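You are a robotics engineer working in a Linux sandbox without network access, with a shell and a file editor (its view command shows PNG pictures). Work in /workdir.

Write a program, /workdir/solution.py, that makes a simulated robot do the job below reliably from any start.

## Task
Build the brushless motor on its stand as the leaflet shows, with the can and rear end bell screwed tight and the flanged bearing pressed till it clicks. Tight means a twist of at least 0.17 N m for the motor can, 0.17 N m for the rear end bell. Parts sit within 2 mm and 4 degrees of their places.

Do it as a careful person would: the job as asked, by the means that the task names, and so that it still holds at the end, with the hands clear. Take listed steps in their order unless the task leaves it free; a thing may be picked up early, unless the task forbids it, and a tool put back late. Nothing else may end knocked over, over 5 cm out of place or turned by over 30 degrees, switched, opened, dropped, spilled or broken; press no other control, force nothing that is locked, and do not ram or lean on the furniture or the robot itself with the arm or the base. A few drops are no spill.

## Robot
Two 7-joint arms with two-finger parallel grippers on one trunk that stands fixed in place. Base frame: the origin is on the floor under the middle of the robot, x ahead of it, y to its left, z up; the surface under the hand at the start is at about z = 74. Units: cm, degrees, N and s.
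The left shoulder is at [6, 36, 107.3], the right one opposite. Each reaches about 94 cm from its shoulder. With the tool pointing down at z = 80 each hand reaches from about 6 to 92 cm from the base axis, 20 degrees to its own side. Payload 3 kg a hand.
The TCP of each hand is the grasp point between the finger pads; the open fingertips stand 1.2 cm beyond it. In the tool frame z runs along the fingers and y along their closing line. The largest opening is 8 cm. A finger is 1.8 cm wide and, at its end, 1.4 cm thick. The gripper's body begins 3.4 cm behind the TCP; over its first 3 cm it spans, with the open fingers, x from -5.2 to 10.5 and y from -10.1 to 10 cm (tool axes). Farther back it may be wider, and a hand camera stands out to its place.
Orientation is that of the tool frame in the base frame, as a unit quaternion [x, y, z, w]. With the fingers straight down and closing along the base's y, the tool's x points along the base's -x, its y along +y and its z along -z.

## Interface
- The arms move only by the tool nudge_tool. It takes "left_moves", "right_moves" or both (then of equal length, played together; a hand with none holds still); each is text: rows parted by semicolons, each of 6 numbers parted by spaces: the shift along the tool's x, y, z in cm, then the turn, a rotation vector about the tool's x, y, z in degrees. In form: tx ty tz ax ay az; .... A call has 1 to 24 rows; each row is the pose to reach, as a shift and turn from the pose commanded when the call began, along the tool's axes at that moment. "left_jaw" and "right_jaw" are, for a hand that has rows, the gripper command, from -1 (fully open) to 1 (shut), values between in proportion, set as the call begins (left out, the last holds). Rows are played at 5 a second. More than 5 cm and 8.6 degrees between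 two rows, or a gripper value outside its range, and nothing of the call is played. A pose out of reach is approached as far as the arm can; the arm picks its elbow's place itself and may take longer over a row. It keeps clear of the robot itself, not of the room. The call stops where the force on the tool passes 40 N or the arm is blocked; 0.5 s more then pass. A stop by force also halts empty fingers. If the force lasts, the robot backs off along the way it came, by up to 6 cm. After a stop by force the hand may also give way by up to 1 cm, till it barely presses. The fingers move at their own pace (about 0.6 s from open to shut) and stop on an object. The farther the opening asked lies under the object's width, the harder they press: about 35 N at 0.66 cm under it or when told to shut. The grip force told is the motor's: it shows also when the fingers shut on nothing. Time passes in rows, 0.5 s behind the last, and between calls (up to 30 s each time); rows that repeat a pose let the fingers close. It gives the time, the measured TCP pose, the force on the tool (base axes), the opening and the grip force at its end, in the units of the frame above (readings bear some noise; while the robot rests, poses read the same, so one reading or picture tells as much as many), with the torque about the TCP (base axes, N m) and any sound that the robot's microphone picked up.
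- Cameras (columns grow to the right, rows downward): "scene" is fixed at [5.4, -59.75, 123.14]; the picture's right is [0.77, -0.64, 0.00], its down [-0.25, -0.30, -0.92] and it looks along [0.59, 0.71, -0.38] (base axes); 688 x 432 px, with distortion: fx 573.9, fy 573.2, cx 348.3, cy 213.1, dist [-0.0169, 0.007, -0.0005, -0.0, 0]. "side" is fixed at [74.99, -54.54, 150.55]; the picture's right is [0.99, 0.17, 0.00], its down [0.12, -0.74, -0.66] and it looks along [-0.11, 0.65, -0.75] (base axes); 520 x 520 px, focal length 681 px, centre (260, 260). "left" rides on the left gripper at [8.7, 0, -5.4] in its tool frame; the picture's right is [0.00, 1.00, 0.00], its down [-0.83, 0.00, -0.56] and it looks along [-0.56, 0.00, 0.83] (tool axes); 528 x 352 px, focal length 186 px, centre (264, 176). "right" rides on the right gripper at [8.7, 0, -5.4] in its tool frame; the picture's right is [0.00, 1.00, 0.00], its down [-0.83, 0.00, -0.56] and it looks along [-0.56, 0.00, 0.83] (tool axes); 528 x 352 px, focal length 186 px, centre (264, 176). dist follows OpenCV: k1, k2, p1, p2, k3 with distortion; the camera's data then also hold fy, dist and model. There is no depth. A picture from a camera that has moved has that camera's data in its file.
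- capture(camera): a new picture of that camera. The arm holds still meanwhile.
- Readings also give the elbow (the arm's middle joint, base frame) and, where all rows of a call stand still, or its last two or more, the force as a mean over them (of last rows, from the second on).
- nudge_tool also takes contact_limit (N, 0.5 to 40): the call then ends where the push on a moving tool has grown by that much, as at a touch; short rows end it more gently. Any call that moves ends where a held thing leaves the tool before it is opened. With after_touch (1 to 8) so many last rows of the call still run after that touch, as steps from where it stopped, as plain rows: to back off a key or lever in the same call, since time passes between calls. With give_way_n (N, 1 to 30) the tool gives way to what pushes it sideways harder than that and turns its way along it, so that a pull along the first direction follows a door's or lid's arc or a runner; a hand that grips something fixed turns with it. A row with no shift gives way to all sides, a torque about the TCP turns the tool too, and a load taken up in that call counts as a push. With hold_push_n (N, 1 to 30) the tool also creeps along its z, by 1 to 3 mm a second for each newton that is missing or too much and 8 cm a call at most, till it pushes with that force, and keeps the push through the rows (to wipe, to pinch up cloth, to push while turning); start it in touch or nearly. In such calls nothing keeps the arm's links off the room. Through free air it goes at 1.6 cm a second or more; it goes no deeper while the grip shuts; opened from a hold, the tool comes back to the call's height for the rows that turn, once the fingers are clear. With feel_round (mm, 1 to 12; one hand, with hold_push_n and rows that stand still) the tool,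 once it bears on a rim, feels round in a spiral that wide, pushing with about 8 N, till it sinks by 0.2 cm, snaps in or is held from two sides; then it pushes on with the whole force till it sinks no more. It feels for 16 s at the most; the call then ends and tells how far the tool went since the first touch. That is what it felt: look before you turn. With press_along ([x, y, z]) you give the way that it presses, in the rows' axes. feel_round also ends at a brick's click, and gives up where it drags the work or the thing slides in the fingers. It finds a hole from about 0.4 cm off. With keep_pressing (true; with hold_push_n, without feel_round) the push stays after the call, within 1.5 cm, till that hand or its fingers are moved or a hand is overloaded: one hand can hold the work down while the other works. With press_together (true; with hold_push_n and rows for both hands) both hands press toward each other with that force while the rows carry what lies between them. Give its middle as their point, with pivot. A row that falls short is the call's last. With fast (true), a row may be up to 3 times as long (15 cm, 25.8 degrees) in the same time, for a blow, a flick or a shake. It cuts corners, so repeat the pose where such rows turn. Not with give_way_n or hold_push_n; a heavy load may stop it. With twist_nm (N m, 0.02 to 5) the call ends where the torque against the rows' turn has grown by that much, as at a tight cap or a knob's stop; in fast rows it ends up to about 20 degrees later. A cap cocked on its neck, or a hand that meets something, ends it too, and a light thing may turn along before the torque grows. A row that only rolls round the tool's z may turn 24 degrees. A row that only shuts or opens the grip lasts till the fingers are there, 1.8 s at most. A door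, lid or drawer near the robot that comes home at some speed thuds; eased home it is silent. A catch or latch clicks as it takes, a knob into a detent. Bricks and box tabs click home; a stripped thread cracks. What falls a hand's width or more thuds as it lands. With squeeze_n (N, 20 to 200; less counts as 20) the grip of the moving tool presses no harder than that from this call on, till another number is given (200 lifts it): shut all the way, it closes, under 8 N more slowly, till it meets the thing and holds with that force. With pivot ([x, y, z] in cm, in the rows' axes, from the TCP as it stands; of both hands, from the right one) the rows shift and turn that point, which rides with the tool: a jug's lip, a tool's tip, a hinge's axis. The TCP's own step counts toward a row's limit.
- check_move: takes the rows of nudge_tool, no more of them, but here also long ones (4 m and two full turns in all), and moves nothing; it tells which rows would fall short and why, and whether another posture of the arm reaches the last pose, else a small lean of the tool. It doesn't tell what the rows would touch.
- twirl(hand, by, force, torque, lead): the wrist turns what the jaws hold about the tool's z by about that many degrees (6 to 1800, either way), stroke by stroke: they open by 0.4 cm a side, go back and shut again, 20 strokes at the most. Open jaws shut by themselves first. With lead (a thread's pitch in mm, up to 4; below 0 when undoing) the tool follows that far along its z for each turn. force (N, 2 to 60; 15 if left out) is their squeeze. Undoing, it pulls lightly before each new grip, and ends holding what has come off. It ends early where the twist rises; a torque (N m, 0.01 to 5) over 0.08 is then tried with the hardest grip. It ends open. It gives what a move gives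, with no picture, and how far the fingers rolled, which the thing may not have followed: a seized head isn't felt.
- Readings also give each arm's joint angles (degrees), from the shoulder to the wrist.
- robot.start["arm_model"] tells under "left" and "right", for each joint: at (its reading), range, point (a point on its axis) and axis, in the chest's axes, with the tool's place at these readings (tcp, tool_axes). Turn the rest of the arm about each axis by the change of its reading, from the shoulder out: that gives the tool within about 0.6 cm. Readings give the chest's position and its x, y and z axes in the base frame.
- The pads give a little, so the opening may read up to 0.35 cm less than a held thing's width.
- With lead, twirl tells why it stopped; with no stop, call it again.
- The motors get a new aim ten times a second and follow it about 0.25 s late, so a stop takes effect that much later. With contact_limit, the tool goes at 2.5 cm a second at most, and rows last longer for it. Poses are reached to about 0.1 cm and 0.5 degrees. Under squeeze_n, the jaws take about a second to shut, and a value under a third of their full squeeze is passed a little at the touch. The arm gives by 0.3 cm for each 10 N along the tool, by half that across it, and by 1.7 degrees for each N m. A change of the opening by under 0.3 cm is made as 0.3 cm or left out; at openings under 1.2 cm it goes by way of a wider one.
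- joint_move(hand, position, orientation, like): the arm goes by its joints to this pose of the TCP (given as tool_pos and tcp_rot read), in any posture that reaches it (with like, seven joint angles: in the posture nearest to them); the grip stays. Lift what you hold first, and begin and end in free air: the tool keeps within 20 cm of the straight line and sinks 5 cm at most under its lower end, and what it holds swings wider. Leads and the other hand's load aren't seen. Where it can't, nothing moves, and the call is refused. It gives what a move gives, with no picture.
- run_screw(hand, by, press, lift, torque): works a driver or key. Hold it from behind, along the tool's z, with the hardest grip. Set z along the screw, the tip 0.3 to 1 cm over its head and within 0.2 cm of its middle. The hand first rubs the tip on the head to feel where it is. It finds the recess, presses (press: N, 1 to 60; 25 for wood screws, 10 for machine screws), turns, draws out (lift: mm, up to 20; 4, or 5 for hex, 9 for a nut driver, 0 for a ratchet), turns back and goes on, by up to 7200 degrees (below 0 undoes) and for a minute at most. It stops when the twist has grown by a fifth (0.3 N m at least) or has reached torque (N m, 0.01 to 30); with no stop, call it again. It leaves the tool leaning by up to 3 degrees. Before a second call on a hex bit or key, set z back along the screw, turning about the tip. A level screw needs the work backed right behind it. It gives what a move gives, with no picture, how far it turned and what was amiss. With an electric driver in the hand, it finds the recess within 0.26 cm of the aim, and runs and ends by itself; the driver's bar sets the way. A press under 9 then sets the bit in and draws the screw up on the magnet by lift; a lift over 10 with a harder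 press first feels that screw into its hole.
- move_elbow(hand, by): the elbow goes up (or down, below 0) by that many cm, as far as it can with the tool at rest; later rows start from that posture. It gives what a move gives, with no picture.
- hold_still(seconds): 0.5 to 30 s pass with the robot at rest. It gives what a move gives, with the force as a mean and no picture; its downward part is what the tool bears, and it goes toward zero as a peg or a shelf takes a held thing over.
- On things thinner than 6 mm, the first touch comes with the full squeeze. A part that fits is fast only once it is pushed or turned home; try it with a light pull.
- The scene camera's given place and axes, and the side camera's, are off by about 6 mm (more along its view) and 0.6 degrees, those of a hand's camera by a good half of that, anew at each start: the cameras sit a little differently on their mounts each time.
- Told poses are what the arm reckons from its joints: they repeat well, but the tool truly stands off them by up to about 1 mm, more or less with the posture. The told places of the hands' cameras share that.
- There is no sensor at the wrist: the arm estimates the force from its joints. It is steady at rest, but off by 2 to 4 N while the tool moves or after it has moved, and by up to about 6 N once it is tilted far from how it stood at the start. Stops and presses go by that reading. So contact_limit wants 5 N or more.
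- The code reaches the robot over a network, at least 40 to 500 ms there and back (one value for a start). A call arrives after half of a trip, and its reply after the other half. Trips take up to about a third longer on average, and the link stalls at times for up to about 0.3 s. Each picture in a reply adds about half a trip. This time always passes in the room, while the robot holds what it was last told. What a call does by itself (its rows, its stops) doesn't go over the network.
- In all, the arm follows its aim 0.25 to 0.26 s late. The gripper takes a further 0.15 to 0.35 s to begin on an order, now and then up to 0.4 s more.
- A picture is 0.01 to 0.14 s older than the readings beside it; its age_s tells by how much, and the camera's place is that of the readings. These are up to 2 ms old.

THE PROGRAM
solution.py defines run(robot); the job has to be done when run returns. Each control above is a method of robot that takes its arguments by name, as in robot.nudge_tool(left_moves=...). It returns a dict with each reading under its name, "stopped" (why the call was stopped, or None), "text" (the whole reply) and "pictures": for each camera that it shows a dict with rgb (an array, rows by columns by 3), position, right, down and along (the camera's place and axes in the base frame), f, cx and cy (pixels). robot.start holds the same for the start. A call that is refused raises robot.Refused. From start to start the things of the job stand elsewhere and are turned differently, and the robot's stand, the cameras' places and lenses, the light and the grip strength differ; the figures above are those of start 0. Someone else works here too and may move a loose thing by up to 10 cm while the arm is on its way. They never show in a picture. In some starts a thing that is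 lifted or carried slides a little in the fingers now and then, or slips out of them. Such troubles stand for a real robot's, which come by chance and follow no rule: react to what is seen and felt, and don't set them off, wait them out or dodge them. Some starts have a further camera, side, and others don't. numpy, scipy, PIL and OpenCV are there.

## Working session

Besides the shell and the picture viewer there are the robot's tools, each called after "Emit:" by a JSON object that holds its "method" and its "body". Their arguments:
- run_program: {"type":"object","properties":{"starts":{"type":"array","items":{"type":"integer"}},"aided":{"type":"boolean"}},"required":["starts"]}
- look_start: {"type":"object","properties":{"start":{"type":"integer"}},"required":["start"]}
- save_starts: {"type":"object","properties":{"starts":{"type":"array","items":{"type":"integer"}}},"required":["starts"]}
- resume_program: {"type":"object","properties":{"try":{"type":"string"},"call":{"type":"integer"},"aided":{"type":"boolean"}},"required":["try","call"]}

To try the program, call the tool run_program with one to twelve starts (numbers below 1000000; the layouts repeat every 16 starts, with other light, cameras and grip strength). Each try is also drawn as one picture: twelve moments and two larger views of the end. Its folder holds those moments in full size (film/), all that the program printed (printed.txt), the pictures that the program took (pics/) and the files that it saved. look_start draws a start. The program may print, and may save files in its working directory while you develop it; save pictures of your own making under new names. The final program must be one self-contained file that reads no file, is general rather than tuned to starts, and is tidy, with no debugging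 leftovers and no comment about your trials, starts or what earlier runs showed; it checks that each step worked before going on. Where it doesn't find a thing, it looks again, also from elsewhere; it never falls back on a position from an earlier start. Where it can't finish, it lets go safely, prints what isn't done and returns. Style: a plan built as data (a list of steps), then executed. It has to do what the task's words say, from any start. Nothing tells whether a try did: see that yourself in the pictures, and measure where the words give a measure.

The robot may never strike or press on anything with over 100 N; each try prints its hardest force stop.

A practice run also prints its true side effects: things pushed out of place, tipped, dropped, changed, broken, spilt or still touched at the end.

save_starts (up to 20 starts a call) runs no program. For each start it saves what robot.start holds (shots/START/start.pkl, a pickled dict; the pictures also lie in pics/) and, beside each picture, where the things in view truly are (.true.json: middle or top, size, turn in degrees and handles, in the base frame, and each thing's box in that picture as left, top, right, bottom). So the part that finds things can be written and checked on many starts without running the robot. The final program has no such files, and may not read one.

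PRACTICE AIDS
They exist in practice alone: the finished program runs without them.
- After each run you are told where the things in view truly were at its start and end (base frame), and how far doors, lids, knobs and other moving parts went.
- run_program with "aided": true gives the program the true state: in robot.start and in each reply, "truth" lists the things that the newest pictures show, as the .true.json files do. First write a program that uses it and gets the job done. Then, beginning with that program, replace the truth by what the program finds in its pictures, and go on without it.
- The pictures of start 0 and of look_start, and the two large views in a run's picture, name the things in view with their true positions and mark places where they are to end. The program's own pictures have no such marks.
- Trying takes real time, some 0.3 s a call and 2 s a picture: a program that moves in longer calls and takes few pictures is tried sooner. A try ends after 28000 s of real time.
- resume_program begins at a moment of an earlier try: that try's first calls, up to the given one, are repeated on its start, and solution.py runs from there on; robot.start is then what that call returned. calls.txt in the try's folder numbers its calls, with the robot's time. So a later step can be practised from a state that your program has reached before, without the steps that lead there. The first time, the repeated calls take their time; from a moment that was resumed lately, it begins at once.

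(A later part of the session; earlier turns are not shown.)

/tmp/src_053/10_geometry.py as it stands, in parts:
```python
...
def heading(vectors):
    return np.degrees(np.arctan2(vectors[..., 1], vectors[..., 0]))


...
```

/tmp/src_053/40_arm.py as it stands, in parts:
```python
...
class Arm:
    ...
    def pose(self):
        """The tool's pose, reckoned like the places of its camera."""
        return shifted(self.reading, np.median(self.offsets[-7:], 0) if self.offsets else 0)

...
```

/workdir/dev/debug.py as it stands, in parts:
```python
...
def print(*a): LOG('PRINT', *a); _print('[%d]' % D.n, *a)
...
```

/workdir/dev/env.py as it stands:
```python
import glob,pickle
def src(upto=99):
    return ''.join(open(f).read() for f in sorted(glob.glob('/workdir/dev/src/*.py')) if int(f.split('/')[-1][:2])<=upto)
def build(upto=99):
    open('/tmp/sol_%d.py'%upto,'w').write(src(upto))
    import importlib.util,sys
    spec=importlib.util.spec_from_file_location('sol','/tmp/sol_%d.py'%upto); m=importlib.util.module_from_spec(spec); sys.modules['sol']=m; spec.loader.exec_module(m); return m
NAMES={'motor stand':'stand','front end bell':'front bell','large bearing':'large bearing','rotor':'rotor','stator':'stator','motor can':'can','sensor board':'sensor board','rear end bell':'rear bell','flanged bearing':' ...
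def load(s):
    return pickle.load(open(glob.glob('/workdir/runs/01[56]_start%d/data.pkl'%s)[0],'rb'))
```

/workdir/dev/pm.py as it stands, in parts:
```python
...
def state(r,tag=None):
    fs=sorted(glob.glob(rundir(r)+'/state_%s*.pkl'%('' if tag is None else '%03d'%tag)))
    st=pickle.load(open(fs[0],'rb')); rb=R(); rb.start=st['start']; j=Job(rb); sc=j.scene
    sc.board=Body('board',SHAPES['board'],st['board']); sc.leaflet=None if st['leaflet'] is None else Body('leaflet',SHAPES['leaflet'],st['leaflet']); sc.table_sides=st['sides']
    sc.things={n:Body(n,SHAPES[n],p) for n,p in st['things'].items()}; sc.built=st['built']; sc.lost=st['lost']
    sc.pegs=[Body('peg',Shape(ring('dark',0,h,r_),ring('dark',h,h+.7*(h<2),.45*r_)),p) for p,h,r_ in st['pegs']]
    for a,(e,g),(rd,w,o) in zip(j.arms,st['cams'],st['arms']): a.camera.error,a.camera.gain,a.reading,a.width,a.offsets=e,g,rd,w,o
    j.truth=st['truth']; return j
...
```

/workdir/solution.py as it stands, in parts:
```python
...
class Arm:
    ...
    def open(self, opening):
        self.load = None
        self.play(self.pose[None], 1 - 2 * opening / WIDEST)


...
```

Emit:
{"method": "run_program", "body": {"starts": [84,85,86,87,88,89,90,91,92,93,94,95]}}

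```text
start 84: the program ran to its end; ended at 796 s after 502 calls; force stops 0; side effects: none; picture: runs/053_start84/film.png
truly, at the start (base frame, cm): motor stand middle [50.2, -9.0, 76.7], turned -77.0 degrees; front end bell middle [73.9, 18.1, 75.6], turned -136.0 degrees; large bearing middle [67.7, 25.2, 75.7], turned -91.0 degrees; rotor middle [58.1, 17.8, 79.8], turned -91.0 degrees; stator middle [49.9, 27.0, 77.2], turned 116.0 degrees; sensor board middle [67.3, -8.8, 75.9], turned -91.0 degrees; motor can middle [76.3, 23.5, 76.9], turned -78.0 degrees; rear end bell middle [75.3, 6.7, 75.4], turned -116.0 degrees; flanged bearing middle [57.8, -8.7, 75.7], turned -91.0 degrees; blue parts board middle [60.0, 8.2, 75.6], turned -91.0 degrees
truly, at the end (base frame, cm): motor stand middle [50.1, -9.1, 76.7], turned -80.0 degrees; front end bell middle [50.1, -9.2, 78.8], turned -82.0 degrees; large bearing middle [50.1, -9.2, 79.5], turned -94.0 degrees; rotor middle [50.1, -9.2, 81.6], turned -96.0 degrees; stator middle [50.1, -9.1, 82.0], turned 111.0 degrees; motor can middle [50.1, -9.2, 82.1], turned -42.0 degrees; rear end bell middle [50.1, -9.2, 85.5], turned -111.0 degrees; flanged bearing middle [50.1, -9.2, 86.5], turned -93.0 degrees
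The motor is built.

start 85: the program ran to its end; ended at 1059 s after 685 calls; force stops 0; side effects: none; picture: runs/053_start85/film.png
truly, at the start (base frame, cm): motor stand middle [75.7, 7.5, 76.7], turned -89.0 degrees; front end bell middle [64.7, 9.5, 75.6], turned 168.0 degrees; large bearing middle [77.8, 24.5, 75.7], turned -89.0 degrees; rotor middle [68.5, 16.8, 79.8], turned -89.0 degrees; stator middle [59.9, 24.1, 77.2], turned 82.0 degrees; sensor board middle [78.6, -9.5, 75.9], turned -89.0 degrees; motor can middle [89.3, 24.3, 76.5], turned 24.0 degrees; rear end bell middle [61.4, -4.1, 75.7], turned 18.0 degrees; flanged bearing middle [69.1, -9.7, 75.7], turned -89.0 degrees; blue parts board middle [70.7, 7.3, 75.6], turned -89.0 degrees
truly, at the end (base frame, cm): motor stand middle [75.7, 7.3, 76.7], turned -91.0 degrees; front end bell middle [75.7, 7.3, 78.8], turned 87.0 degrees; large bearing middle [75.7, 7.3, 79.5], turned -91.0 degrees; rotor middle [75.7, 7.3, 81.6], turned -95.0 degrees; stator middle [75.8, 7.3, 82.0], turned 76.0 degrees; sensor board middle [75.7, 7.3, 85.5], turned -95.0 degrees; motor can middle [75.7, 7.3, 82.1], turned -60.0 degrees; rear end bell middle [75.7, 7.3, 85.5], turned 16.0 degrees; flanged bearing middle [75.7, 7.3, 86.5], turned -84.0 degrees
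The motor is built.

start 86: the program ran to its end; ended at 536 s after 210 calls; force stops 0; side effects: none; picture: runs/053_start86/film.png
truly, at the start (base frame, cm): motor stand middle [66.6, -1.3, 76.7], turned 11.0 degrees; front end bell middle [57.0, -7.4, 75.6], turned -176.0 degrees; large bearing middle [74.0, 14.8, 75.7], turned -90.0 degrees; rotor middle [64.4, 7.4, 79.8], turned -90.0 degrees; stator middle [82.7, -7.8, 76.0], turned 89.0 degrees; sensor board middle [73.7, -19.2, 75.9], turned -90.0 degrees; motor can middle [56.8, 4.9, 77.3], turned -83.0 degrees; rear end bell middle [60.7, 15.7, 75.7], turned -35.0 degrees; flanged bearing middle [64.2, -19.1, 75.7], turned -90.0 degrees; blue parts board middle [66.3, -2.1, 75.6], turned -90.0 degrees; motor leaflet middle [95.5, -8.7, 87.3], turned -93.0 degrees
truly, at the end (base frame, cm): motor stand middle [66.6, -1.3, 76.7], turned 11.0 degrees; front end bell middle [66.7, -1.3, 78.8], turned -169.0 degrees; large bearing middle [66.7, -1.3, 79.5], turned -91.0 degrees; rotor middle [66.7, -1.3, 81.6], turned -89.0 degrees; stator middle [83.1, -13.9, 76.0], turned -51.0 degrees; sensor board middle [73.7, -19.2, 75.9], turned -90.0 degrees; motor can middle [56.8, 4.6, 77.3], turned -84.0 degrees; rear end bell middle [60.7, 15.7, 75.7], turned -35.0 degrees; flanged bearing middle [64.2, -19.1, 75.7], turned -90.0 degrees
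Trouble: the front bell is not where it was
Trouble: the stator slipped out of the fingers
Trouble: there is no way to take the stator
Trouble: there is no way to take the stator
Trouble: there is no way to take the stator
Trouble: there is no way to take the stator
Trouble: there is no way to take the stator
Trouble: there is no way to take the stator
Trouble: there is no way to take the stator
Not done: lower the stator over it; put on the motor can; screw the motor can tight; lay the sensor board on; put on the rear end bell; screw the rear end bell tight; put in the flanged bearing; press the flanged bearing till it clicks; take the hands away

start 87: the program ran to its end; ended at 934 s after 535 calls; force stops 0; side effects: none; picture: runs/053_start87/film.png
truly, at the start (base frame, cm): motor stand middle [80.2, -6.2, 76.7], turned -140.0 degrees; front end bell middle [60.6, -3.7, 75.6], turned 180.0 degrees; large bearing middle [76.2, 15.2, 75.7], turned -90.0 degrees; rotor middle [66.7, 7.7, 79.8], turned -90.0 degrees; stator middle [84.1, 14.8, 76.9], turned 100.0 degrees; sensor board middle [76.2, -18.8, 75.9], turned -90.0 degrees; motor can middle [58.3, 6.9, 77.3], turned -16.0 degrees; rear end bell middle [67.6, -2.3, 75.7], turned 174.0 degrees; flanged bearing middle [66.7, -18.8, 75.7], turned -90.0 degrees; blue parts board middle [68.7, -1.8, 75.6], turned -90.0 degrees
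truly, at the end (base frame, cm): motor stand middle [76.7, -8.5, 76.7], turned -142.0 degrees; front end bell middle [76.7, -8.5, 78.8], turned -144.0 degrees; large bearing middle [76.7, -8.5, 79.5], turned -61.0 degrees; rotor middle [76.7, -8.5, 81.6], turned -91.0 degrees; stator middle [76.7, -8.6, 82.0], turned 102.0 degrees; sensor board middle [76.7, -8.5, 85.5], turned -90.0 degrees; motor can middle [76.7, -8.5, 82.1], turned -102.0 degrees; rear end bell middle [76.7, -8.5, 85.5], turned 165.0 degrees; flanged bearing middle [76.7, -8.5, 86.5], turned -87.0 degrees
Trouble: the large bearing does not sit right
The motor is built.

start 88: the program ran to its end; ended at 1124 s after 618 calls; force stops 0; side effects: none; picture: runs/053_start88/film.png
truly, at the start (base frame, cm): motor stand middle [55.4, -4.1, 76.7], turned 45.0 degrees; front end bell middle [80.6, 8.1, 75.3], turned -154.0 degrees; large bearing middle [71.4, 16.2, 75.7], turned -80.0 degrees; rotor middle [63.3, 7.2, 79.8], turned -80.0 degrees; stator middle [57.9, 15.7, 77.2], turned -107.0 degrees; sensor board middle [77.2, -17.3, 75.9], turned -80.0 degrees; motor can middle [70.7, 4.8, 77.3], turned 142.0 degrees; rear end bell middle [57.0, -15.1, 75.7], turned -66.0 degrees; flanged bearing middle [67.8, -18.9, 75.7], turned -80.0 degrees; blue parts board middle [66.9, -1.8, 75.6], turned -80.0 degrees
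truly, at the end (base frame, cm): motor stand middle [55.6, -4.1, 76.7], turned 42.0 degrees; front end bell middle [55.6, -4.1, 78.8], turned -141.0 degrees; large bearing middle [55.6, -4.1, 79.5], turned -83.0 degrees; rotor middle [55.6, -4.1, 81.6], turned -82.0 degrees; stator middle [55.5, -4.1, 82.0], turned -117.0 degrees; sensor board middle [55.6, -4.0, 85.5], turned -86.0 degrees; motor can middle [55.6, -4.1, 82.1], turned -64.0 degrees; rear end bell middle [55.6, -4.1, 85.5], turned -72.0 degrees; flanged bearing middle [55.6, -4.1, 86.5], turned -78.0 degrees
The motor is built.

start 89: the program ran to its end; ended at 869 s after 478 calls; force stops 0; side effects: none; picture: runs/053_start89/film.png
truly, at the start (base frame, cm): motor stand middle [46.7, -5.8, 76.7], turned 72.0 degrees; front end bell middle [74.2, 11.8, 75.6], turned -27.0 degrees; large bearing middle [69.0, 20.5, 75.7], turned -98.0 degrees; rotor middle [58.5, 14.4, 79.8], turned -98.0 degrees; stator middle [65.9, 12.6, 77.2], turned 78.0 degrees; sensor board middle [64.1, -13.2, 75.9], turned -98.0 degrees; motor can middle [73.7, 1.2, 77.1], turned -30.0 degrees; rear end bell middle [51.9, 9.3, 75.7], turned -4.0 degrees; flanged bearing middle [54.7, -11.8, 75.7], turned -98.0 degrees; blue parts board middle [59.1, 4.7, 75.6], turned -98.0 degrees; motor leaflet middle [89.5, 2.5, 87.3], turned -89.0 degrees
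truly, at the end (base frame, cm): motor stand middle [46.7, -5.7, 76.7], turned 70.0 degrees; front end bell middle [46.8, -5.6, 78.8], turned -113.0 degrees; large bearing middle [46.8, -5.6, 79.5], turned -101.0 degrees; rotor middle [46.8, -5.6, 81.6], turned -99.0 degrees; stator middle [46.8, -5.6, 82.0], turned 74.0 degrees; sensor board middle [46.8, -5.6, 85.5], turned -97.0 degrees; motor can middle [46.8, -5.6, 82.1], turned -77.0 degrees; rear end bell middle [46.8, -5.6, 85.5], turned -10.0 degrees; flanged bearing middle [46.8, -5.6, 86.5], turned -96.0 degrees
The motor is built.

start 90: the program ran to its end; ended at 886 s after 483 calls; force stops 0; side effects: none; picture: runs/053_start90/film.png
truly, at the start (base frame, cm): motor stand middle [73.2, 5.1, 76.7], turned -30.0 degrees; front end bell middle [57.6, 29.6, 75.6], turned 176.0 degrees; large bearing middle [75.4, 30.3, 75.7], turned -97.0 degrees; rotor middle [65.1, 24.0, 79.8], turned -97.0 degrees; stator middle [68.9, 39.9, 76.0], turned -1.0 degrees; sensor board middle [71.3, -3.4, 75.9], turned -97.0 degrees; motor can middle [80.5, 23.2, 77.3], turned -175.0 degrees; rear end bell middle [60.9, 8.7, 75.7], turned -79.0 degrees; flanged bearing middle [61.9, -2.3, 75.7], turned -97.0 degrees; blue parts board middle [65.9, 14.4, 75.6], turned -97.0 degrees
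truly, at the end (base frame, cm): motor stand middle [73.1, 5.0, 76.7], turned -32.0 degrees; front end bell middle [73.1, 5.0, 78.8], turned 145.0 degrees; large bearing middle [73.1, 5.0, 79.5], turned -101.0 degrees; rotor middle [73.1, 5.0, 81.6], turned -101.0 degrees; stator middle [73.1, 5.0, 82.0], turned -51.0 degrees; sensor board middle [73.1, 5.0, 85.5], turned -92.0 degrees; motor can middle [73.1, 5.0, 82.1], turned -45.0 degrees; rear end bell middle [73.1, 5.0, 85.5], turned -82.0 degrees; flanged bearing middle [73.1, 5.0, 86.5], turned -96.0 degrees
The motor is built.

start 91: the program ran to its end; ended at 856 s after 534 calls; force stops 0; side effects: none; picture: runs/053_start91/film.png
truly, at the start (base frame, cm): motor stand middle [67.2, -3.4, 76.7], turned -2.0 degrees; front end bell middle [57.6, 16.2, 75.5], turned 90.0 degrees; large bearing middle [72.2, 12.2, 75.7], turned -89.0 degrees; rotor middle [62.8, 4.4, 79.8], turned -89.0 degrees; stator middle [54.5, 2.1, 77.2], turned 49.0 degrees; sensor board middle [72.9, -21.8, 75.9], turned -89.0 degrees; motor can middle [68.7, -14.2, 77.3], turned 107.0 degrees; rear end bell middle [57.8, -9.6, 75.7], turned 103.0 degrees; flanged bearing middle [63.4, -22.0, 75.7], turned -89.0 degrees; blue parts board middle [65.0, -5.0, 75.6], turned -89.0 degrees
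truly, at the end (base frame, cm): motor stand middle [67.2, -3.4, 76.7], turned -3.0 degrees; front end bell middle [67.3, -3.4, 78.8], turned 174.0 degrees; large bearing middle [67.3, -3.4, 79.5], turned -95.0 degrees; rotor middle [67.3, -3.4, 81.6], turned -88.0 degrees; stator middle [67.3, -3.5, 82.0], turned 44.0 degrees; sensor board middle [67.2, -3.5, 85.5], turned -87.0 degrees; motor can middle [67.3, -3.4, 82.1], turned 60.0 degrees; rear end bell middle [67.3, -3.4, 85.5], turned 102.0 degrees; flanged bearing middle [67.3, -3.4, 86.5], turned -86.0 degrees
The motor is built.

start 92: the program ran to its end; ended at 989 s after 505 calls; force stops 0; side effects: none; picture: runs/053_start92/film.png
truly, at the start (base frame, cm): motor stand middle [78.9, 11.6, 76.7], turned 4.0 degrees; front end bell middle [57.6, 10.4, 75.6], turned -142.0 degrees; large bearing middle [74.9, 21.9, 75.7], turned -95.0 degrees; rotor middle [64.8, 15.2, 79.8], turned -95.0 degrees; stator middle [58.6, 22.0, 77.2], turned -121.0 degrees; sensor board middle [72.1, -12.0, 75.9], turned -95.0 degrees; motor can middle [61.3, 2.6, 77.3], turned 71.0 degrees; rear end bell middle [55.9, -5.4, 75.7], turned -78.0 degrees; flanged bearing middle [62.6, -11.2, 75.7], turned -95.0 degrees; blue parts board middle [66.0, 5.6, 75.6], turned -95.0 degrees
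truly, at the end (base frame, cm): motor stand middle [79.0, 11.4, 76.7], turned 0.0 degrees; front end bell middle [79.0, 11.4, 78.8], turned 177.0 degrees; large bearing middle [79.0, 11.4, 79.5], turned -102.0 degrees; rotor middle [79.1, 11.4, 81.6], turned -103.0 degrees; stator middle [79.1, 11.3, 82.0], turned -123.0 degrees; motor can middle [79.0, 11.4, 82.1], turned 126.0 degrees; rear end bell middle [79.0, 11.4, 85.5], turned -79.0 degrees; flanged bearing middle [79.0, 11.4, 86.5], turned -91.0 degrees
The motor is built.

start 93: the program ran to its end; ended at 723 s after 415 calls; force stops 0; side effects: none; picture: runs/053_start93/film.png
truly, at the start (base frame, cm): motor stand middle [58.3, 31.3, 76.7], turned -139.0 degrees; front end bell middle [54.1, 18.0, 75.6], turned -61.0 degrees; large bearing middle [70.0, 32.6, 75.7], turned -80.0 degrees; rotor middle [62.0, 23.6, 79.8], turned -80.0 degrees; stator middle [72.4, 25.0, 77.2], turned -11.0 degrees; sensor board middle [76.1, -0.8, 75.9], turned -80.0 degrees; motor can middle [80.6, 10.1, 77.3], turned 60.0 degrees; rear end bell middle [58.3, 1.9, 75.7], turned 97.0 degrees; flanged bearing middle [66.7, -2.5, 75.7], turned -80.0 degrees; blue parts board middle [65.7, 14.6, 75.6], turned -80.0 degrees
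truly, at the end (base frame, cm): motor stand middle [58.3, 31.2, 76.7], turned -142.0 degrees; front end bell middle [58.3, 31.2, 78.8], turned -144.0 degrees; large bearing middle [58.2, 31.1, 79.5], turned -87.0 degrees; rotor middle [58.2, 31.1, 81.6], turned -90.0 degrees; stator middle [58.2, 31.2, 82.0], turned -14.0 degrees; sensor board middle [58.2, 31.1, 85.5], turned -100.0 degrees; motor can middle [58.3, 31.2, 82.1], turned -126.0 degrees; rear end bell middle [58.3, 31.2, 85.5], turned 103.0 degrees; flanged bearing middle [58.3, 31.2, 86.5], turned -79.0 degrees
The motor is built.

start 94: the program ran to its end; ended at 999 s after 563 calls; force stops 0; side effects: none; picture: runs/053_start94/film.png
truly, at the start (base frame, cm): motor stand middle [52.8, 16.0, 76.7], turned -173.0 degrees; front end bell middle [53.1, -5.3, 75.6], turned -102.0 degrees; large bearing middle [70.1, 16.1, 75.7], turned -89.0 degrees; rotor middle [60.8, 8.3, 79.8], turned -89.0 degrees; stator middle [75.0, 8.5, 77.2], turned 90.0 degrees; sensor board middle [70.9, -17.9, 75.9], turned -89.0 degrees; motor can middle [52.8, 3.3, 77.3], turned 136.0 degrees; rear end bell middle [78.6, -14.2, 75.4], turned -39.0 degrees; flanged bearing middle [61.4, -18.2, 75.7], turned -89.0 degrees; blue parts board middle [63.0, -1.1, 75.6], turned -89.0 degrees; motor leaflet middle [96.3, -5.4, 87.3], turned -92.0 degrees
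truly, at the end (base frame, cm): motor stand middle [52.9, 16.0, 76.7], turned -175.0 degrees; front end bell middle [52.9, 16.0, 78.8], turned -178.0 degrees; large bearing middle [52.9, 16.0, 79.5], turned -94.0 degrees; rotor middle [52.9, 16.0, 81.6], turned -94.0 degrees; stator middle [52.9, 15.9, 82.0], turned 84.0 degrees; sensor board middle [52.9, 16.0, 85.5], turned -92.0 degrees; motor can middle [52.9, 16.0, 82.1], turned 78.0 degrees; rear end bell middle [52.9, 16.0, 85.5], turned -45.0 degrees; flanged bearing middle [52.9, 16.0, 86.5], turned -97.0 degrees
Trouble: the flanged bearing does not sit right
The motor is built.

start 95: the program ran to its end; ended at 753 s after 416 calls; force stops 0; side effects: none; picture: runs/053_start95/film.png
truly, at the start (base frame, cm): motor stand middle [59.4, -1.7, 76.7], turned 54.0 degrees; front end bell middle [75.5, 11.2, 75.6], turned -73.0 degrees; large bearing middle [69.9, 14.4, 75.7], turned -91.0 degrees; rotor middle [60.3, 7.0, 79.8], turned -91.0 degrees; stator middle [60.4, 14.5, 77.2], turned -91.0 degrees; sensor board middle [69.5, -19.6, 75.9], turned -91.0 degrees; motor can middle [71.1, 0.1, 77.3], turned 140.0 degrees; rear end bell middle [52.4, 13.5, 75.7], turned 9.0 degrees; flanged bearing middle [60.0, -19.5, 75.7], turned -91.0 degrees; blue parts board middle [62.2, -2.6, 75.6], turned -91.0 degrees; motor leaflet middle [94.6, 3.6, 87.3], turned -95.0 degrees
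truly, at the end (base frame, cm): motor stand middle [59.4, -1.7, 76.7], turned 53.0 degrees; front end bell middle [59.4, -1.7, 78.8], turned -129.0 degrees; large bearing middle [59.4, -1.7, 79.5], turned -94.0 degrees; rotor middle [59.4, -1.6, 81.6], turned -96.0 degrees; stator middle [59.4, -1.6, 82.0], turned -92.0 degrees; sensor board middle [59.4, -1.6, 85.5], turned -92.0 degrees; motor can middle [59.4, -1.7, 82.1], turned 17.0 degrees; rear end bell middle [59.4, -1.7, 85.5], turned 3.0 degrees; flanged bearing middle [59.4, -1.7, 86.5], turned -94.0 degrees
The motor is built.
```

View /workdir/runs/053_start86/film.png

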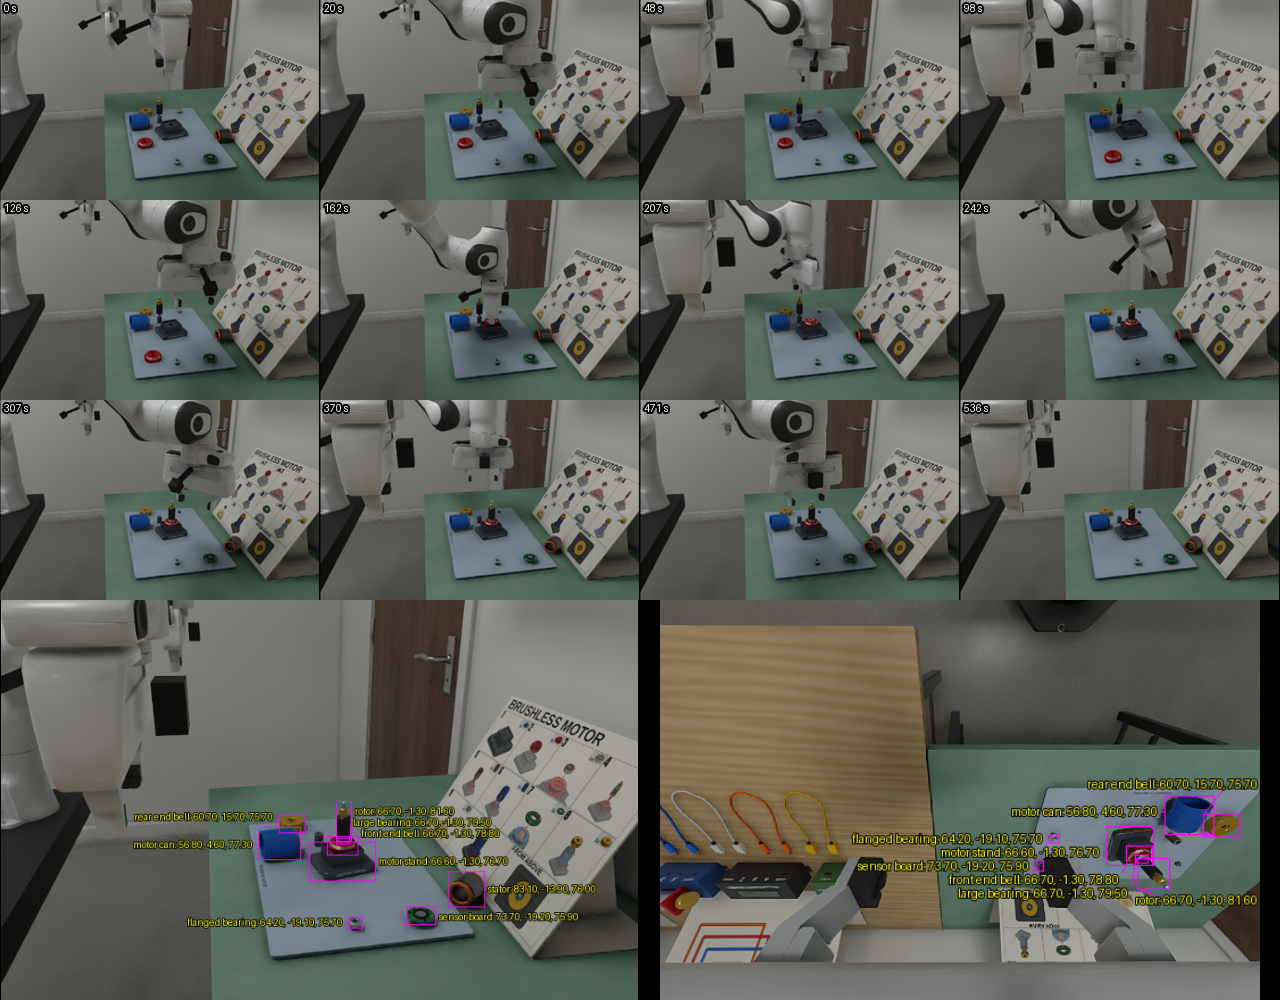

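```bash
cd /workdir/runs && python - <<'EOF'
import cv2,glob,numpy as np
rows=[]
for s in (84,92):
    fs=sorted(glob.glob('053_start%d/pics/*.png'%s)+glob.glob('053_start%d/pics/*.jpg'%s))
    fs=[f for f in fs if not f.split('/')[-1].startswith('000')]
    print(s,len(fs),[f.split('/')[-1] for f in fs[-40:]][::4])
EOF
cat ../dev/src/50_plan.py
```

```text
84 97 ['235_left.png', '298_left.png', '323_left.png', '338_left.png', '351_left.png', '363_left.png', '413_left.png', '441_left.png', '505_left.png', '521_left.png']
92 90 ['246_left.png', '300_left.png', '342_left.png', '357_left.png', '370_left.png', '388_left.png', '408_left.png', '445_left.png', '513_left.png', '528_left.png']


# ---------------------------------------------------------------- choosing moves

HOVER, CEILING = 6.0, 97


@dataclass
class Move:
    """A way to take a thing to a goal.  The grasp is the tool's pose in the thing's frame,
    once that has been given a turn that leaves the thing looking the same."""
    cost: float
    arm: Arm = None
    symmetry: np.ndarray = None
    grasp: np.ndarray = None
    width: float = 0
    goal: np.ndarray = None
    to_seat: bool = False
    origin: np.ndarray = None
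    troubled: bool = False

    def __bool__(self):
        return self.arm is not None

    @property
    def opening(self):
        return opening_for(self.width)

    def undone(self):
        """The move that takes the thing back to where it was picked up."""
        return replace(self, goal=self.origin, to_seat=False)


NO_MOVE = Move(np.inf)


def clearance(tools, opening, obstacles, load=None):
    """How far the hand, and the points of its load, stay from the obstacles at each tool pose.
    The table and the board count as farther, since the fingertips have to go near them,
    and the leaflet as nearer, since its place is less sure."""
    hand, least = hand_shape(round(opening, 1)), np.full(len(tools), 2.0)
    if not len(tools):
        return least
    to_tool = inverse(tools)

    def gaps(shape, points):
        return shape.gap(points.reshape(-1, 3)).reshape(len(points), -1).min(1)

    for body in obstacles:
        to_body = inverse(body.pose) @ tools
        if body.shape.extent > 10:
            least = np.minimum(least, gaps(body.shape, placed(to_body, hand.hull)) + (-0.3 if body.name == "leaflet" else 0.2))
        else:
            near = np.flatnonzero(gaps(hand, placed(to_tool, body.centre[None])) < body.shape.extent + least)
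            if len(near):
                least[near] = np.minimum(least[near], gaps(hand, placed(to_tool[near] @ body.pose, body.shape.hull)))
        if load is not None:
            least = np.minimum(least, gaps(body.shape, placed(to_body, load)))
    return least


def rate(arm, tools, opening, obstacles):
    """The cost of coming to each tool pose along the fingers: higher where
    something went wrong before, and infinite where it cannot be done."""
    lean = angle_between(tools[:, :3, 2], -UP)
    cost = np.where(lean < 63, 0.5 * (lean / 45) ** 2 + 1.5 * arm.misgivings(tools), np.inf)
    for back in (0, HOVER):
        open_to = np.flatnonzero(cost < np.inf)
        if len(open_to):
            cost[open_to] += 0.5 * arm.joints.strain(drawn_back(tools[open_to], back), obstacles)
    for back in (0, 0.4 * HOVER, HOVER):
        open_to = np.flatnonzero(cost < np.inf)
        room = clearance(drawn_back(tools[open_to], back), opening, obstacles)
        cost[open_to] += np.where(room > 0.25, 0.4 * np.maximum(1.5 - room, 0) ** 2, np.inf)
    return cost


def route(arm, goal, opening, obstacles):
    """A clear way to a pose.  The best is one that goes up, across and down; failing that,
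    the shortest one through places over its two ends and over the arm's haven."""
    start, load = arm.pose, placed(arm.hold, arm.load.shape.hull) if arm.load else None
    wanted = min(1.2, clearance(np.array([start, goal]), opening, obstacles, load).min() - 0.15)

    def is_clear(first, second):
        """A leg may begin where the arm is cramped, but not lead there."""
        poses = np.r_[[first], arm.line(first, second, 1.0)]
        if clearance(poses, opening, obstacles, load).min() < wanted:
            return False
        easy = arm.joints.strain(poses[::-2], obstacles) < np.inf
        return easy[0] and (easy[1:] <= easy[:-1]).all()

    def through(stops):
        return np.concatenate([arm.line(*leg) for leg in itertools.pairwise(stops) if not np.allclose(*leg)] + [goal[None]])

    def at_height(pose, height):
        return shifted(pose, max(height - pose[2, 3], 0) * UP)

    for height in np.arange(min(max(start[2, 3], goal[2, 3]), CEILING), CEILING + 1, 3):
        stops = [start, at_height(start, height), at_height(goal, height), goal]
        if all(is_clear(*leg) for leg in itertools.pairwise(stops)):
            return through(stops)

    havens = [frame((*arm.haven, 0), pose[:3, :3]) for pose in (start, goal, tool_pose(UP))]
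    uprights = [tool_pose(pose[:3, 3], attitude(pose)[1]) for pose in (start, goal)]
    stops = np.array([start, goal] + [at_height(pose, height) for pose in (start, goal, *havens, *uprights)
                                      for height in np.linspace(CEILING - 12, CEILING, 4) if height > pose[2, 3] + 1])
    lengths = np.array([[len(arm.line(first, second)) + 2.0 for second in stops] for first in stops])
    barred = (clearance(stops, opening, obstacles, load) < wanted) | (arm.joints.strain(stops, obstacles) == np.inf)
    lengths[2:][barred[2:]] = np.inf
    passable = functools.cache(lambda first, second: is_clear(stops[first], stops[second]))
    while True:
        distances, sources = dijkstra(lengths, indices=0, return_predecessors=True)
        if distances[1] == np.inf:
            arm.aim = goal
            raise Trouble(f"the {arm.name} arm has no clear way")
        path = [1]
        while path[0]:
            path.insert(0, sources[path[0]])
        blocked = [leg for leg in itertools.pairwise(path) if not passable(*leg)]
        if not blocked:
            return through(stops[path])
        lengths[tuple(np.transpose(blocked))] = np.inf


def end_grasps(name, pitches, upside_down=False):
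    """Ways to take a part by its upper end, with the fingertips at one level: (cost, grasp)."""
    tips = frame((PARTS[name].grip - FINGERTIP) * UP)
    if upside_down:
        tips = frame(min(SHAPES[name].top - 0.15, 0.4) * UP, turn(180 * X))
    return [(abs(pitch) / 30 + 4 * back, tips @ frame(back * UP, turn(pitch * Y) @ DOWN)
             @ frame((0.55 * np.sign(pitch), 0, -FINGERTIP - 0.3 * np.tan(np.radians(abs(pitch))))))
            for pitch in {*pitches, *np.negative(pitches)} for back in (0, 0.12, 0.24)]


def side_grasps(name, pitches, heights=None):
    """Ways to take a long part by its waist, or at other heights along its axis."""
    waist = PARTS[name].waist
    return [(back + 0.1 * abs(height - waist), drawn_back(frame(height * UP, turn(pitch * Y) @ DOWN), back))
            for pitch in {*pitches, *np.negative(pitches)} for back in (0, 0.55, 0.8) for height in heights or [waist]]


def length_grasps(name):
    """Ways to take a lying tube from end to end, by the upper part of its wall."""
    return [(0, frame(0.82 * SHAPES[name].radius * X, turn(90 * Y) @ DOWN @ spun(roll))) for roll in (-90, 90)]


def symmetries(body):
    """Turns about a thing's axis from which it can be held; among them those that keep the fingers level."""
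    angles = np.arange(0, 360, 180) if body.name == "stand" else heading(body.pose[2, :3]) + np.arange(0, 360, 6)
    ends = [0, 180] if body.name in REVERSIBLE else [0]
    return np.concatenate([frame(rotation=spun(angles) @ turn(end * X)) for end in ends])


def best_move(arms, scene, name, ways, goals, goal_costs, width=None):
    """The cheapest move that picks a thing up in one of these ways and brings it to one of
    the goals.  Unless it is keyed, it may arrive turned any way about its axis."""
    body, width, keyed = scene.things[name], width or PARTS[name].width, name in KEYED
    turns, picks = symmetries(body), []
    tools = np.concatenate([body.pose @ turns @ grasp for _, grasp in ways])
    askew = np.degrees(np.arcsin(np.abs(tools[:, 2, 1]).clip(0, 1)))
    for arm in arms:
        costs = rate(arm, tools, opening_for(width), scene.bodies()) + (askew / 30) ** 2 + 0.3 * (not arm.at_work)
        picks += [(cost + ways[number // len(turns)][0], arm, number) for number, cost in enumerate(costs)]
    best, rated = NO_MOVE, {}
    for cost, arm, number in sorted(picks, key=lambda pick: pick[0]):
        if cost + goal_costs.min() >= best.cost:
            break
        way, spin = divmod(number, len(turns))
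        symmetry, grasp = (frame(), turns[spin] @ ways[way][1]) if keyed else (turns[spin], ways[way][1])
        key, places = (arm, number if keyed else way), goals @ grasp
        if key not in rated:
            rated[key] = goal_costs + rate(arm, places, opening_for(width), scene.bodies(name))
        totals = cost + rated[key] + 0.002 * np.abs(arm.joints.yaw(places) - arm.joints.yaw(tools[number]))
        if totals.min() < best.cost:
            best = Move(totals.min(), arm, symmetry, grasp, width, goals[totals.argmin()])
    return best


def over_middle(arm, position):
    """The tool pose at a place with the wrist in the middle of its range."""
    return tool_pose(position, arm.joints.bearing(frame(position)) + arm.joints.middle_yaw)


def stroke_start(arm, position):
    """The tool pose from which the wrist has a whole stroke ahead."""
    return over_middle(arm, position) @ frame(rotation=spun(-STROKE / 2))


def screwing_cost(arm, scene, stand):
    """The cost for an arm of working over a stand at this place."""
    starts = [stroke_start(arm, stand + height * UP) for height in (PARTS["can"].seat + PARTS["can"].grip, 11)]
    tools = np.concatenate([start @ frame(rotation=spun(np.linspace(0, STROKE, 9))) for start in starts])
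    return rate(arm, tools, PARTS["can"].opening, [body for body in scene.bodies() if body.shape.extent > 10]).max()


def workers(arms, scene):
    """The arms that can work over the motor, the better one first."""
    costs = {arm: screwing_cost(arm, scene, scene.things["stand"].centre) - 0.3 * arm.at_work for arm in arms}
    return sorted((arm for arm in arms if costs[arm] < np.inf), key=costs.get)


def seat_move(arms, scene, name):
    """How to bring a part straight from where it is to just over its place in the motor."""
    stand = scene.things["stand"]
    yaws = heading(stand.pose[:3, 0]) + np.arange(0, 360, 180 if name in KEYED else 10)
    goals = frame(stand.centre + (PARTS[name].seat + 0.5) * UP, spun(yaws))
    for pitches in ((0,), (15, 30)):
        ways = end_grasps(name, pitches) + (side_grasps(name, (45, 60)) if name == "rotor" else [])
        move = best_move(arms, scene, name, ways, goals, np.zeros(len(goals)))
        if move:
            break
    return replace(move, to_seat=True)


def free_spots(scene, name, count=12):
    """Places on the board with room for a thing and a hand, and how crowded or far off each is."""
    spots = placed(scene.board.pose, grid(np.linspace(-10, 10, 6), np.linspace(-17, 17, 9), [0]))
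    radius = SHAPES[name].radius
    room = np.min([body.gap(spots + 0.5 * UP) for body in scene.bodies(name) if body not in (scene.table, scene.board)], 0)
    costs = (0.08 * np.maximum(radius + 6 - room, 0) ** 2 + 0.01 * np.linalg.norm(spots - scene.things[name].centre, axis=1)
             + 0.01 * np.maximum(16 - np.linalg.norm(spots - scene.things["stand"].centre, axis=1), 0) ** 2)
    best = [number for number in np.argsort(costs) if room[number] > SHAPES[name].extent + 0.5][:count]
    return spots[best], costs[best]


def spot_goals(scene, name, rotation, height, takers, grasps):
    """Poses for a part on the free places, by place and yaw, and the cost of taking it from each."""
    spots, costs = free_spots(scene, name)
    goals = frame(spots[:, None] + height * UP, spun(np.arange(0, 360, 20)) @ rotation)
    ahead = [rate(arm, goals.reshape(-1, 4, 4) @ grasp, PARTS[name].opening, scene.bodies(name))
             for arm in takers for grasp in grasps]
    if not np.isfinite(ahead).any():
        raise Trouble(f"there is no good place for the {name}")
    return goals, costs[:, None] + np.min(ahead, 0).reshape(goals.shape[:2])


def standing_goals(arms, scene, name):
    """Upright poses on places from which a part can be put in, and their costs."""
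    grasps = [grasp for _, grasp in end_grasps(name, (0,))[::2]]
    goals, costs = spot_goals(scene, name, np.eye(3), -SHAPES[name].bottom, workers(arms, scene), grasps)
    return goals.reshape(-1, 4, 4), np.repeat(costs.min(1), costs.shape[1]) - 1


def spot_move(arms, scene, name):
    """How to stand a part upright on a better place; failing that, how to lay it
    where it can be taken aslant and stood up next.  The rotor cannot stand by itself."""
    shape, part, moves = SHAPES[name], PARTS[name], [NO_MOVE]
    if name != "rotor":
        ways = end_grasps(name, (0, 15, 30, 45)) + (side_grasps(name, (45, 60)) if name in LONG else [])
        moves.append(best_move(arms, scene, name, ways, *standing_goals(arms, scene, name)))
    if moves[-1].cost > 3 and name in LONG:
        pitch, back = (60, 0.55) if name == "rotor" else (45, 0)
        slants = [drawn_back(frame(part.waist * UP, turn(pitch * Y) @ DOWN @ spun(roll)), back) for roll in (0, 180)]
        goals, costs = spot_goals(scene, name, turn(-90 * Y), shape.radius, arms, slants)
        goals, costs = np.r_[goals, goals @ frame(rotation=spun(180))].reshape(-1, 4, 4), np.tile(costs.ravel(), 2)
        for width, heights in LONG[name].items():
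            moves.append(best_move(arms, scene, name, side_grasps(name, range(45, 136, 15), heights), goals, costs, width))
        if 2 * shape.top < WIDEST:
            moves.append(best_move(arms, scene, name, length_grasps(name), goals, costs + 0.5, 2 * shape.top))
    return min(moves, key=lambda move: move.cost)


def lift_move(arms, scene, name):
    """How to lift a flat part that lies upside down."""
    goals = scene.things[name].pose @ frame(rotation=spun(np.arange(0, 360, 180 if name in KEYED else 10)))
    ways = end_grasps(name, (0, 15, 30, 45), upside_down=True)
    return best_move(arms, scene, name, ways, goals, np.zeros(len(goals)), 2 * SHAPES[name].radius)


def topple_move(arms, scene, name):
    """How to put a flat part that stands on its rim down aslant, so that it comes to lie."""
    radius, (goals, costs) = SHAPES[name].radius, standing_goals(arms, scene, name)
    best, tilts = np.argsort(costs, kind="stable")[:72:2], [tilt * axis for tilt in (-40, -20, 20, 40) for axis in (X, Y)]
    goals = np.concatenate([shifted(goals[best] @ frame(rotation=turn(tilt)), (0.3 + radius * np.radians(abs(tilt.sum()))) * UP)
                            for tilt in tilts])
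    return best_move(arms, scene, name, side_grasps(name, (60, 75, 90)), goals, np.tile(costs[best], len(tilts)), 2 * radius)


def landing_move(arm, arms, scene, name, grasp):
    """Where an arm is to set down a part that it is handed."""
    goals, costs = standing_goals(arms, scene, name)
    costs = costs + rate(arm, drawn_back(goals @ grasp, 0.6), PARTS[name].opening, scene.bodies(name))
    if costs.min() == np.inf:
        raise Trouble(f"the {arm.name} arm has no place for the {name}")
    goal = goals[costs.argmin()]
    return Move(0, arm, frame(), grasp, 2 * SHAPES[name].radius, goal, origin=goal)


def stand_move(arms, scene):
    """How to shift the stand by as little as lets an arm work over it."""
    stand = scene.things["stand"]
    shifts = np.concatenate([distance * spun(np.arange(0, 360, 30))[:, :, 0] for distance in (3, 4.4, 8)])
    goals = shifted(stand.pose, shifts)
    others = [body for body in scene.bodies("stand") if body not in (scene.table, scene.board)]
    costs = np.array([min(screwing_cost(arm, scene, goal[:3, 3]) for arm in arms)
                      if min(body.gap(placed(goal, stand.shape.hull)).min() for body in others) > 0.7
                      and scene.board.gap(goal[None, :3, 3] * (1, 1, 0) + (BOARD_LEVEL - 1.5) * UP)[0] < -1.4
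                      else np.inf for goal in goals])
    costs += 3 * (np.linalg.norm(shifts, axis=1) > 5)
    return best_move(arms, scene, "stand", end_grasps("stand", (0, 15, 30)), goals, costs)
```

```bash
cd /workdir/runs && python - <<'EOF'
import cv2,glob,numpy as np
rows=[]
for s,lo,hi in ((84,325,360),(92,340,375)):
    fs=[f for f in sorted(glob.glob('053_start%d/pics/*.png'%s)) if lo<=int(f.split('/')[-1][:3])<=hi]
    ims=[]
    for f in fs[:8]:
        im=cv2.resize(cv2.imread(f)[90:330,144:384],(160,160)); cv2.putText(im,'%d/%s'%(s,f.split('/')[-1][:3]),(2,12),0,.4,(0,255,255)); ims.append(im)
    while len(ims)<8: ims.append(np.zeros_like(ims[0]))
    rows.append(np.hstack(ims))
cv2.imwrite('/workdir/v/a.png',np.vstack(rows))
EOF
cd ../dev; cat > t86.py <<'EOF'
from pm import *
j=state('051_start70',None); sc=j.scene
print(sc.built, sc.lost, 'leaflet', sc.leaflet.pose[:3,3], heading(sc.leaflet.pose[:3,1]), 'board', sc.board.centre, heading(sc.board.pose[:3,0]))
print('stator', sc.things['stator'].centre, sc.things['stator'].axis)
EOF
python t86.py; sed -n '/^def hand_shape/,/^def [a-z_]*(/p;/^def finger_shapes/,/^$/p' src/*.py | head -50
```

```text
['stand'] set() leaflet [85.85 -7.86 74.  ] 86.93231837746228 board [66.29 -2.07 74.8 ] -0.23712884193894432
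stator [82.7  -7.7  76.01] [ 1.   -0.01 -0.02]
def hand_shape(opening):
    """The room that a hand takes up, in its tool frame."""
    fingers = [box("other", (-half, half), (side * opening / 2, side * (opening / 2 + thickness)), zs)
               for side in (-1, 1) for half, thickness, zs in ((0.9, 1.4, (-1, FINGERTIP)), (1.05, 2.7, (-3.4, -1)))]
    return Shape(*fingers,
                 box("other", (-2.4, 2.4), (-10.4, 10.4), (-6, -3.3)), box("other", (-3.4, 3.4), (-10.6, 10.6), (-10, -6)),
                 box("other", (-5.5, -2.4), (-2.5, 2.5), (-9.5, -4.2)), box("other", (7.5, 11.4), (-1.5, 1.5), (-8.4, -4.2)),
                 box("other", (2.4, 8.5), (-1, 1), (-11, -6.2)),
                 ring("other", -15.5, -10, 8.5), ring("other", -30, -15.5, 7), spacing=3)


def finger_shapes(opening):
def finger_shapes(opening):
    """The pads of a hand, and what else of it stands in its camera's view."""
    pads, rest = [], [box("other", (-2.2, 2.1), (-10.2, 10.2), (-6, -3.5))]
    for side in (-1, 1):
        def across(inner, outer):
            return side * (opening / 2 + inner), side * (opening / 2 + outer)
        pads.append(box("black", (-0.88, 0.88), across(0.25, 0.935), (-0.57, 0.925)))
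        rest += [box("black", (-0.89, 0.89), across(-0.05, 0.25), (-0.58, 0.935)),
                 box("steel", (-0.87, 0.87), across(0.935, 1.35), (-0.62, 0.915)),
                 box("steel", (-0.87, 0.87), across(1.0, 2.0), (-1.7, -0.62)),
                 box("other", (-1.05, 1.05), across(1.3, 2.6), (-2.6, -1.4)),
                 box("other", (-1.1, 1.1), across(0.9, 2.9), (-3.5, -2.6))]
    return Shape(*pads, spacing=0.15), Shape(*rest, spacing=3)
```

View /workdir/v/a.png

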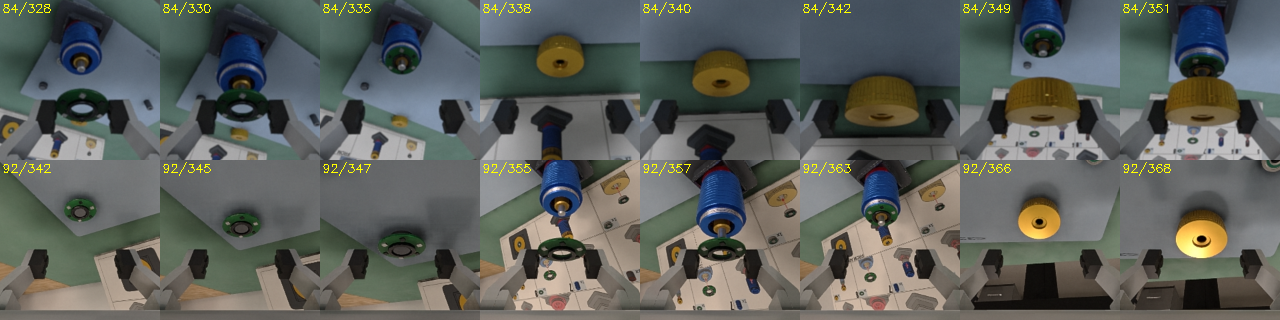

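```bash
cd /workdir; cmp solution.py /tmp/solution_final_053.py && echo same; wc -l solution.py; grep -nE "open\(|pickle|imwrite|truth|\.save|DEBUG|debug|start [0-9]|run [0-9]" solution.py | head -20; ls runs | tail -5; python -c "import ast;ast.parse(open('/workdir/solution.py').read());print('parses')"
```

```text
same
2032 solution.py
1307:    def open(self, opening):
1734:            arm.open(move.opening)
1745:            arm.open(move.opening)
1771:        arm.open(arm.errand.opening)
1802:        giver.open(giver.errand.opening)
1866:                arm.open(part.opening)
1922:                arm.open(part.opening)
1981:                    arm.open(min(arm.width + 1.2, WIDEST))
053_start91
053_start92
053_start93
053_start94
053_start95
parses
```

```bash
cd /workdir; for d in runs/053_*; do echo "== $d"; cat $d/printed.txt | cut -c1-220 | tail -14; done
```

```text
== runs/053_start84
The motor is built.
== runs/053_start85
The motor is built.
== runs/053_start86
Trouble: the front bell is not where it was
Trouble: the stator slipped out of the fingers
Trouble: there is no way to take the stator
Trouble: there is no way to take the stator
Trouble: there is no way to take the stator
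Trouble: there is no way to take the stator
Trouble: there is no way to take the stator
Trouble: there is no way to take the stator
Trouble: there is no way to take the stator
Not done: lower the stator over it; put on the motor can; screw the motor can tight; lay the sensor board on; put on the rear end bell; screw the rear end bell tight; put in the flanged bearing; press the flanged bearing
== runs/053_start87
Trouble: the large bearing does not sit right
The motor is built.
== runs/053_start88
The motor is built.
== runs/053_start89
The motor is built.
== runs/053_start90
The motor is built.
== runs/053_start91
The motor is built.
== runs/053_start92
The motor is built.
== runs/053_start93
The motor is built.
== runs/053_start94
Trouble: the flanged bearing does not sit right
The motor is built.
== runs/053_start95
The motor is built.
```

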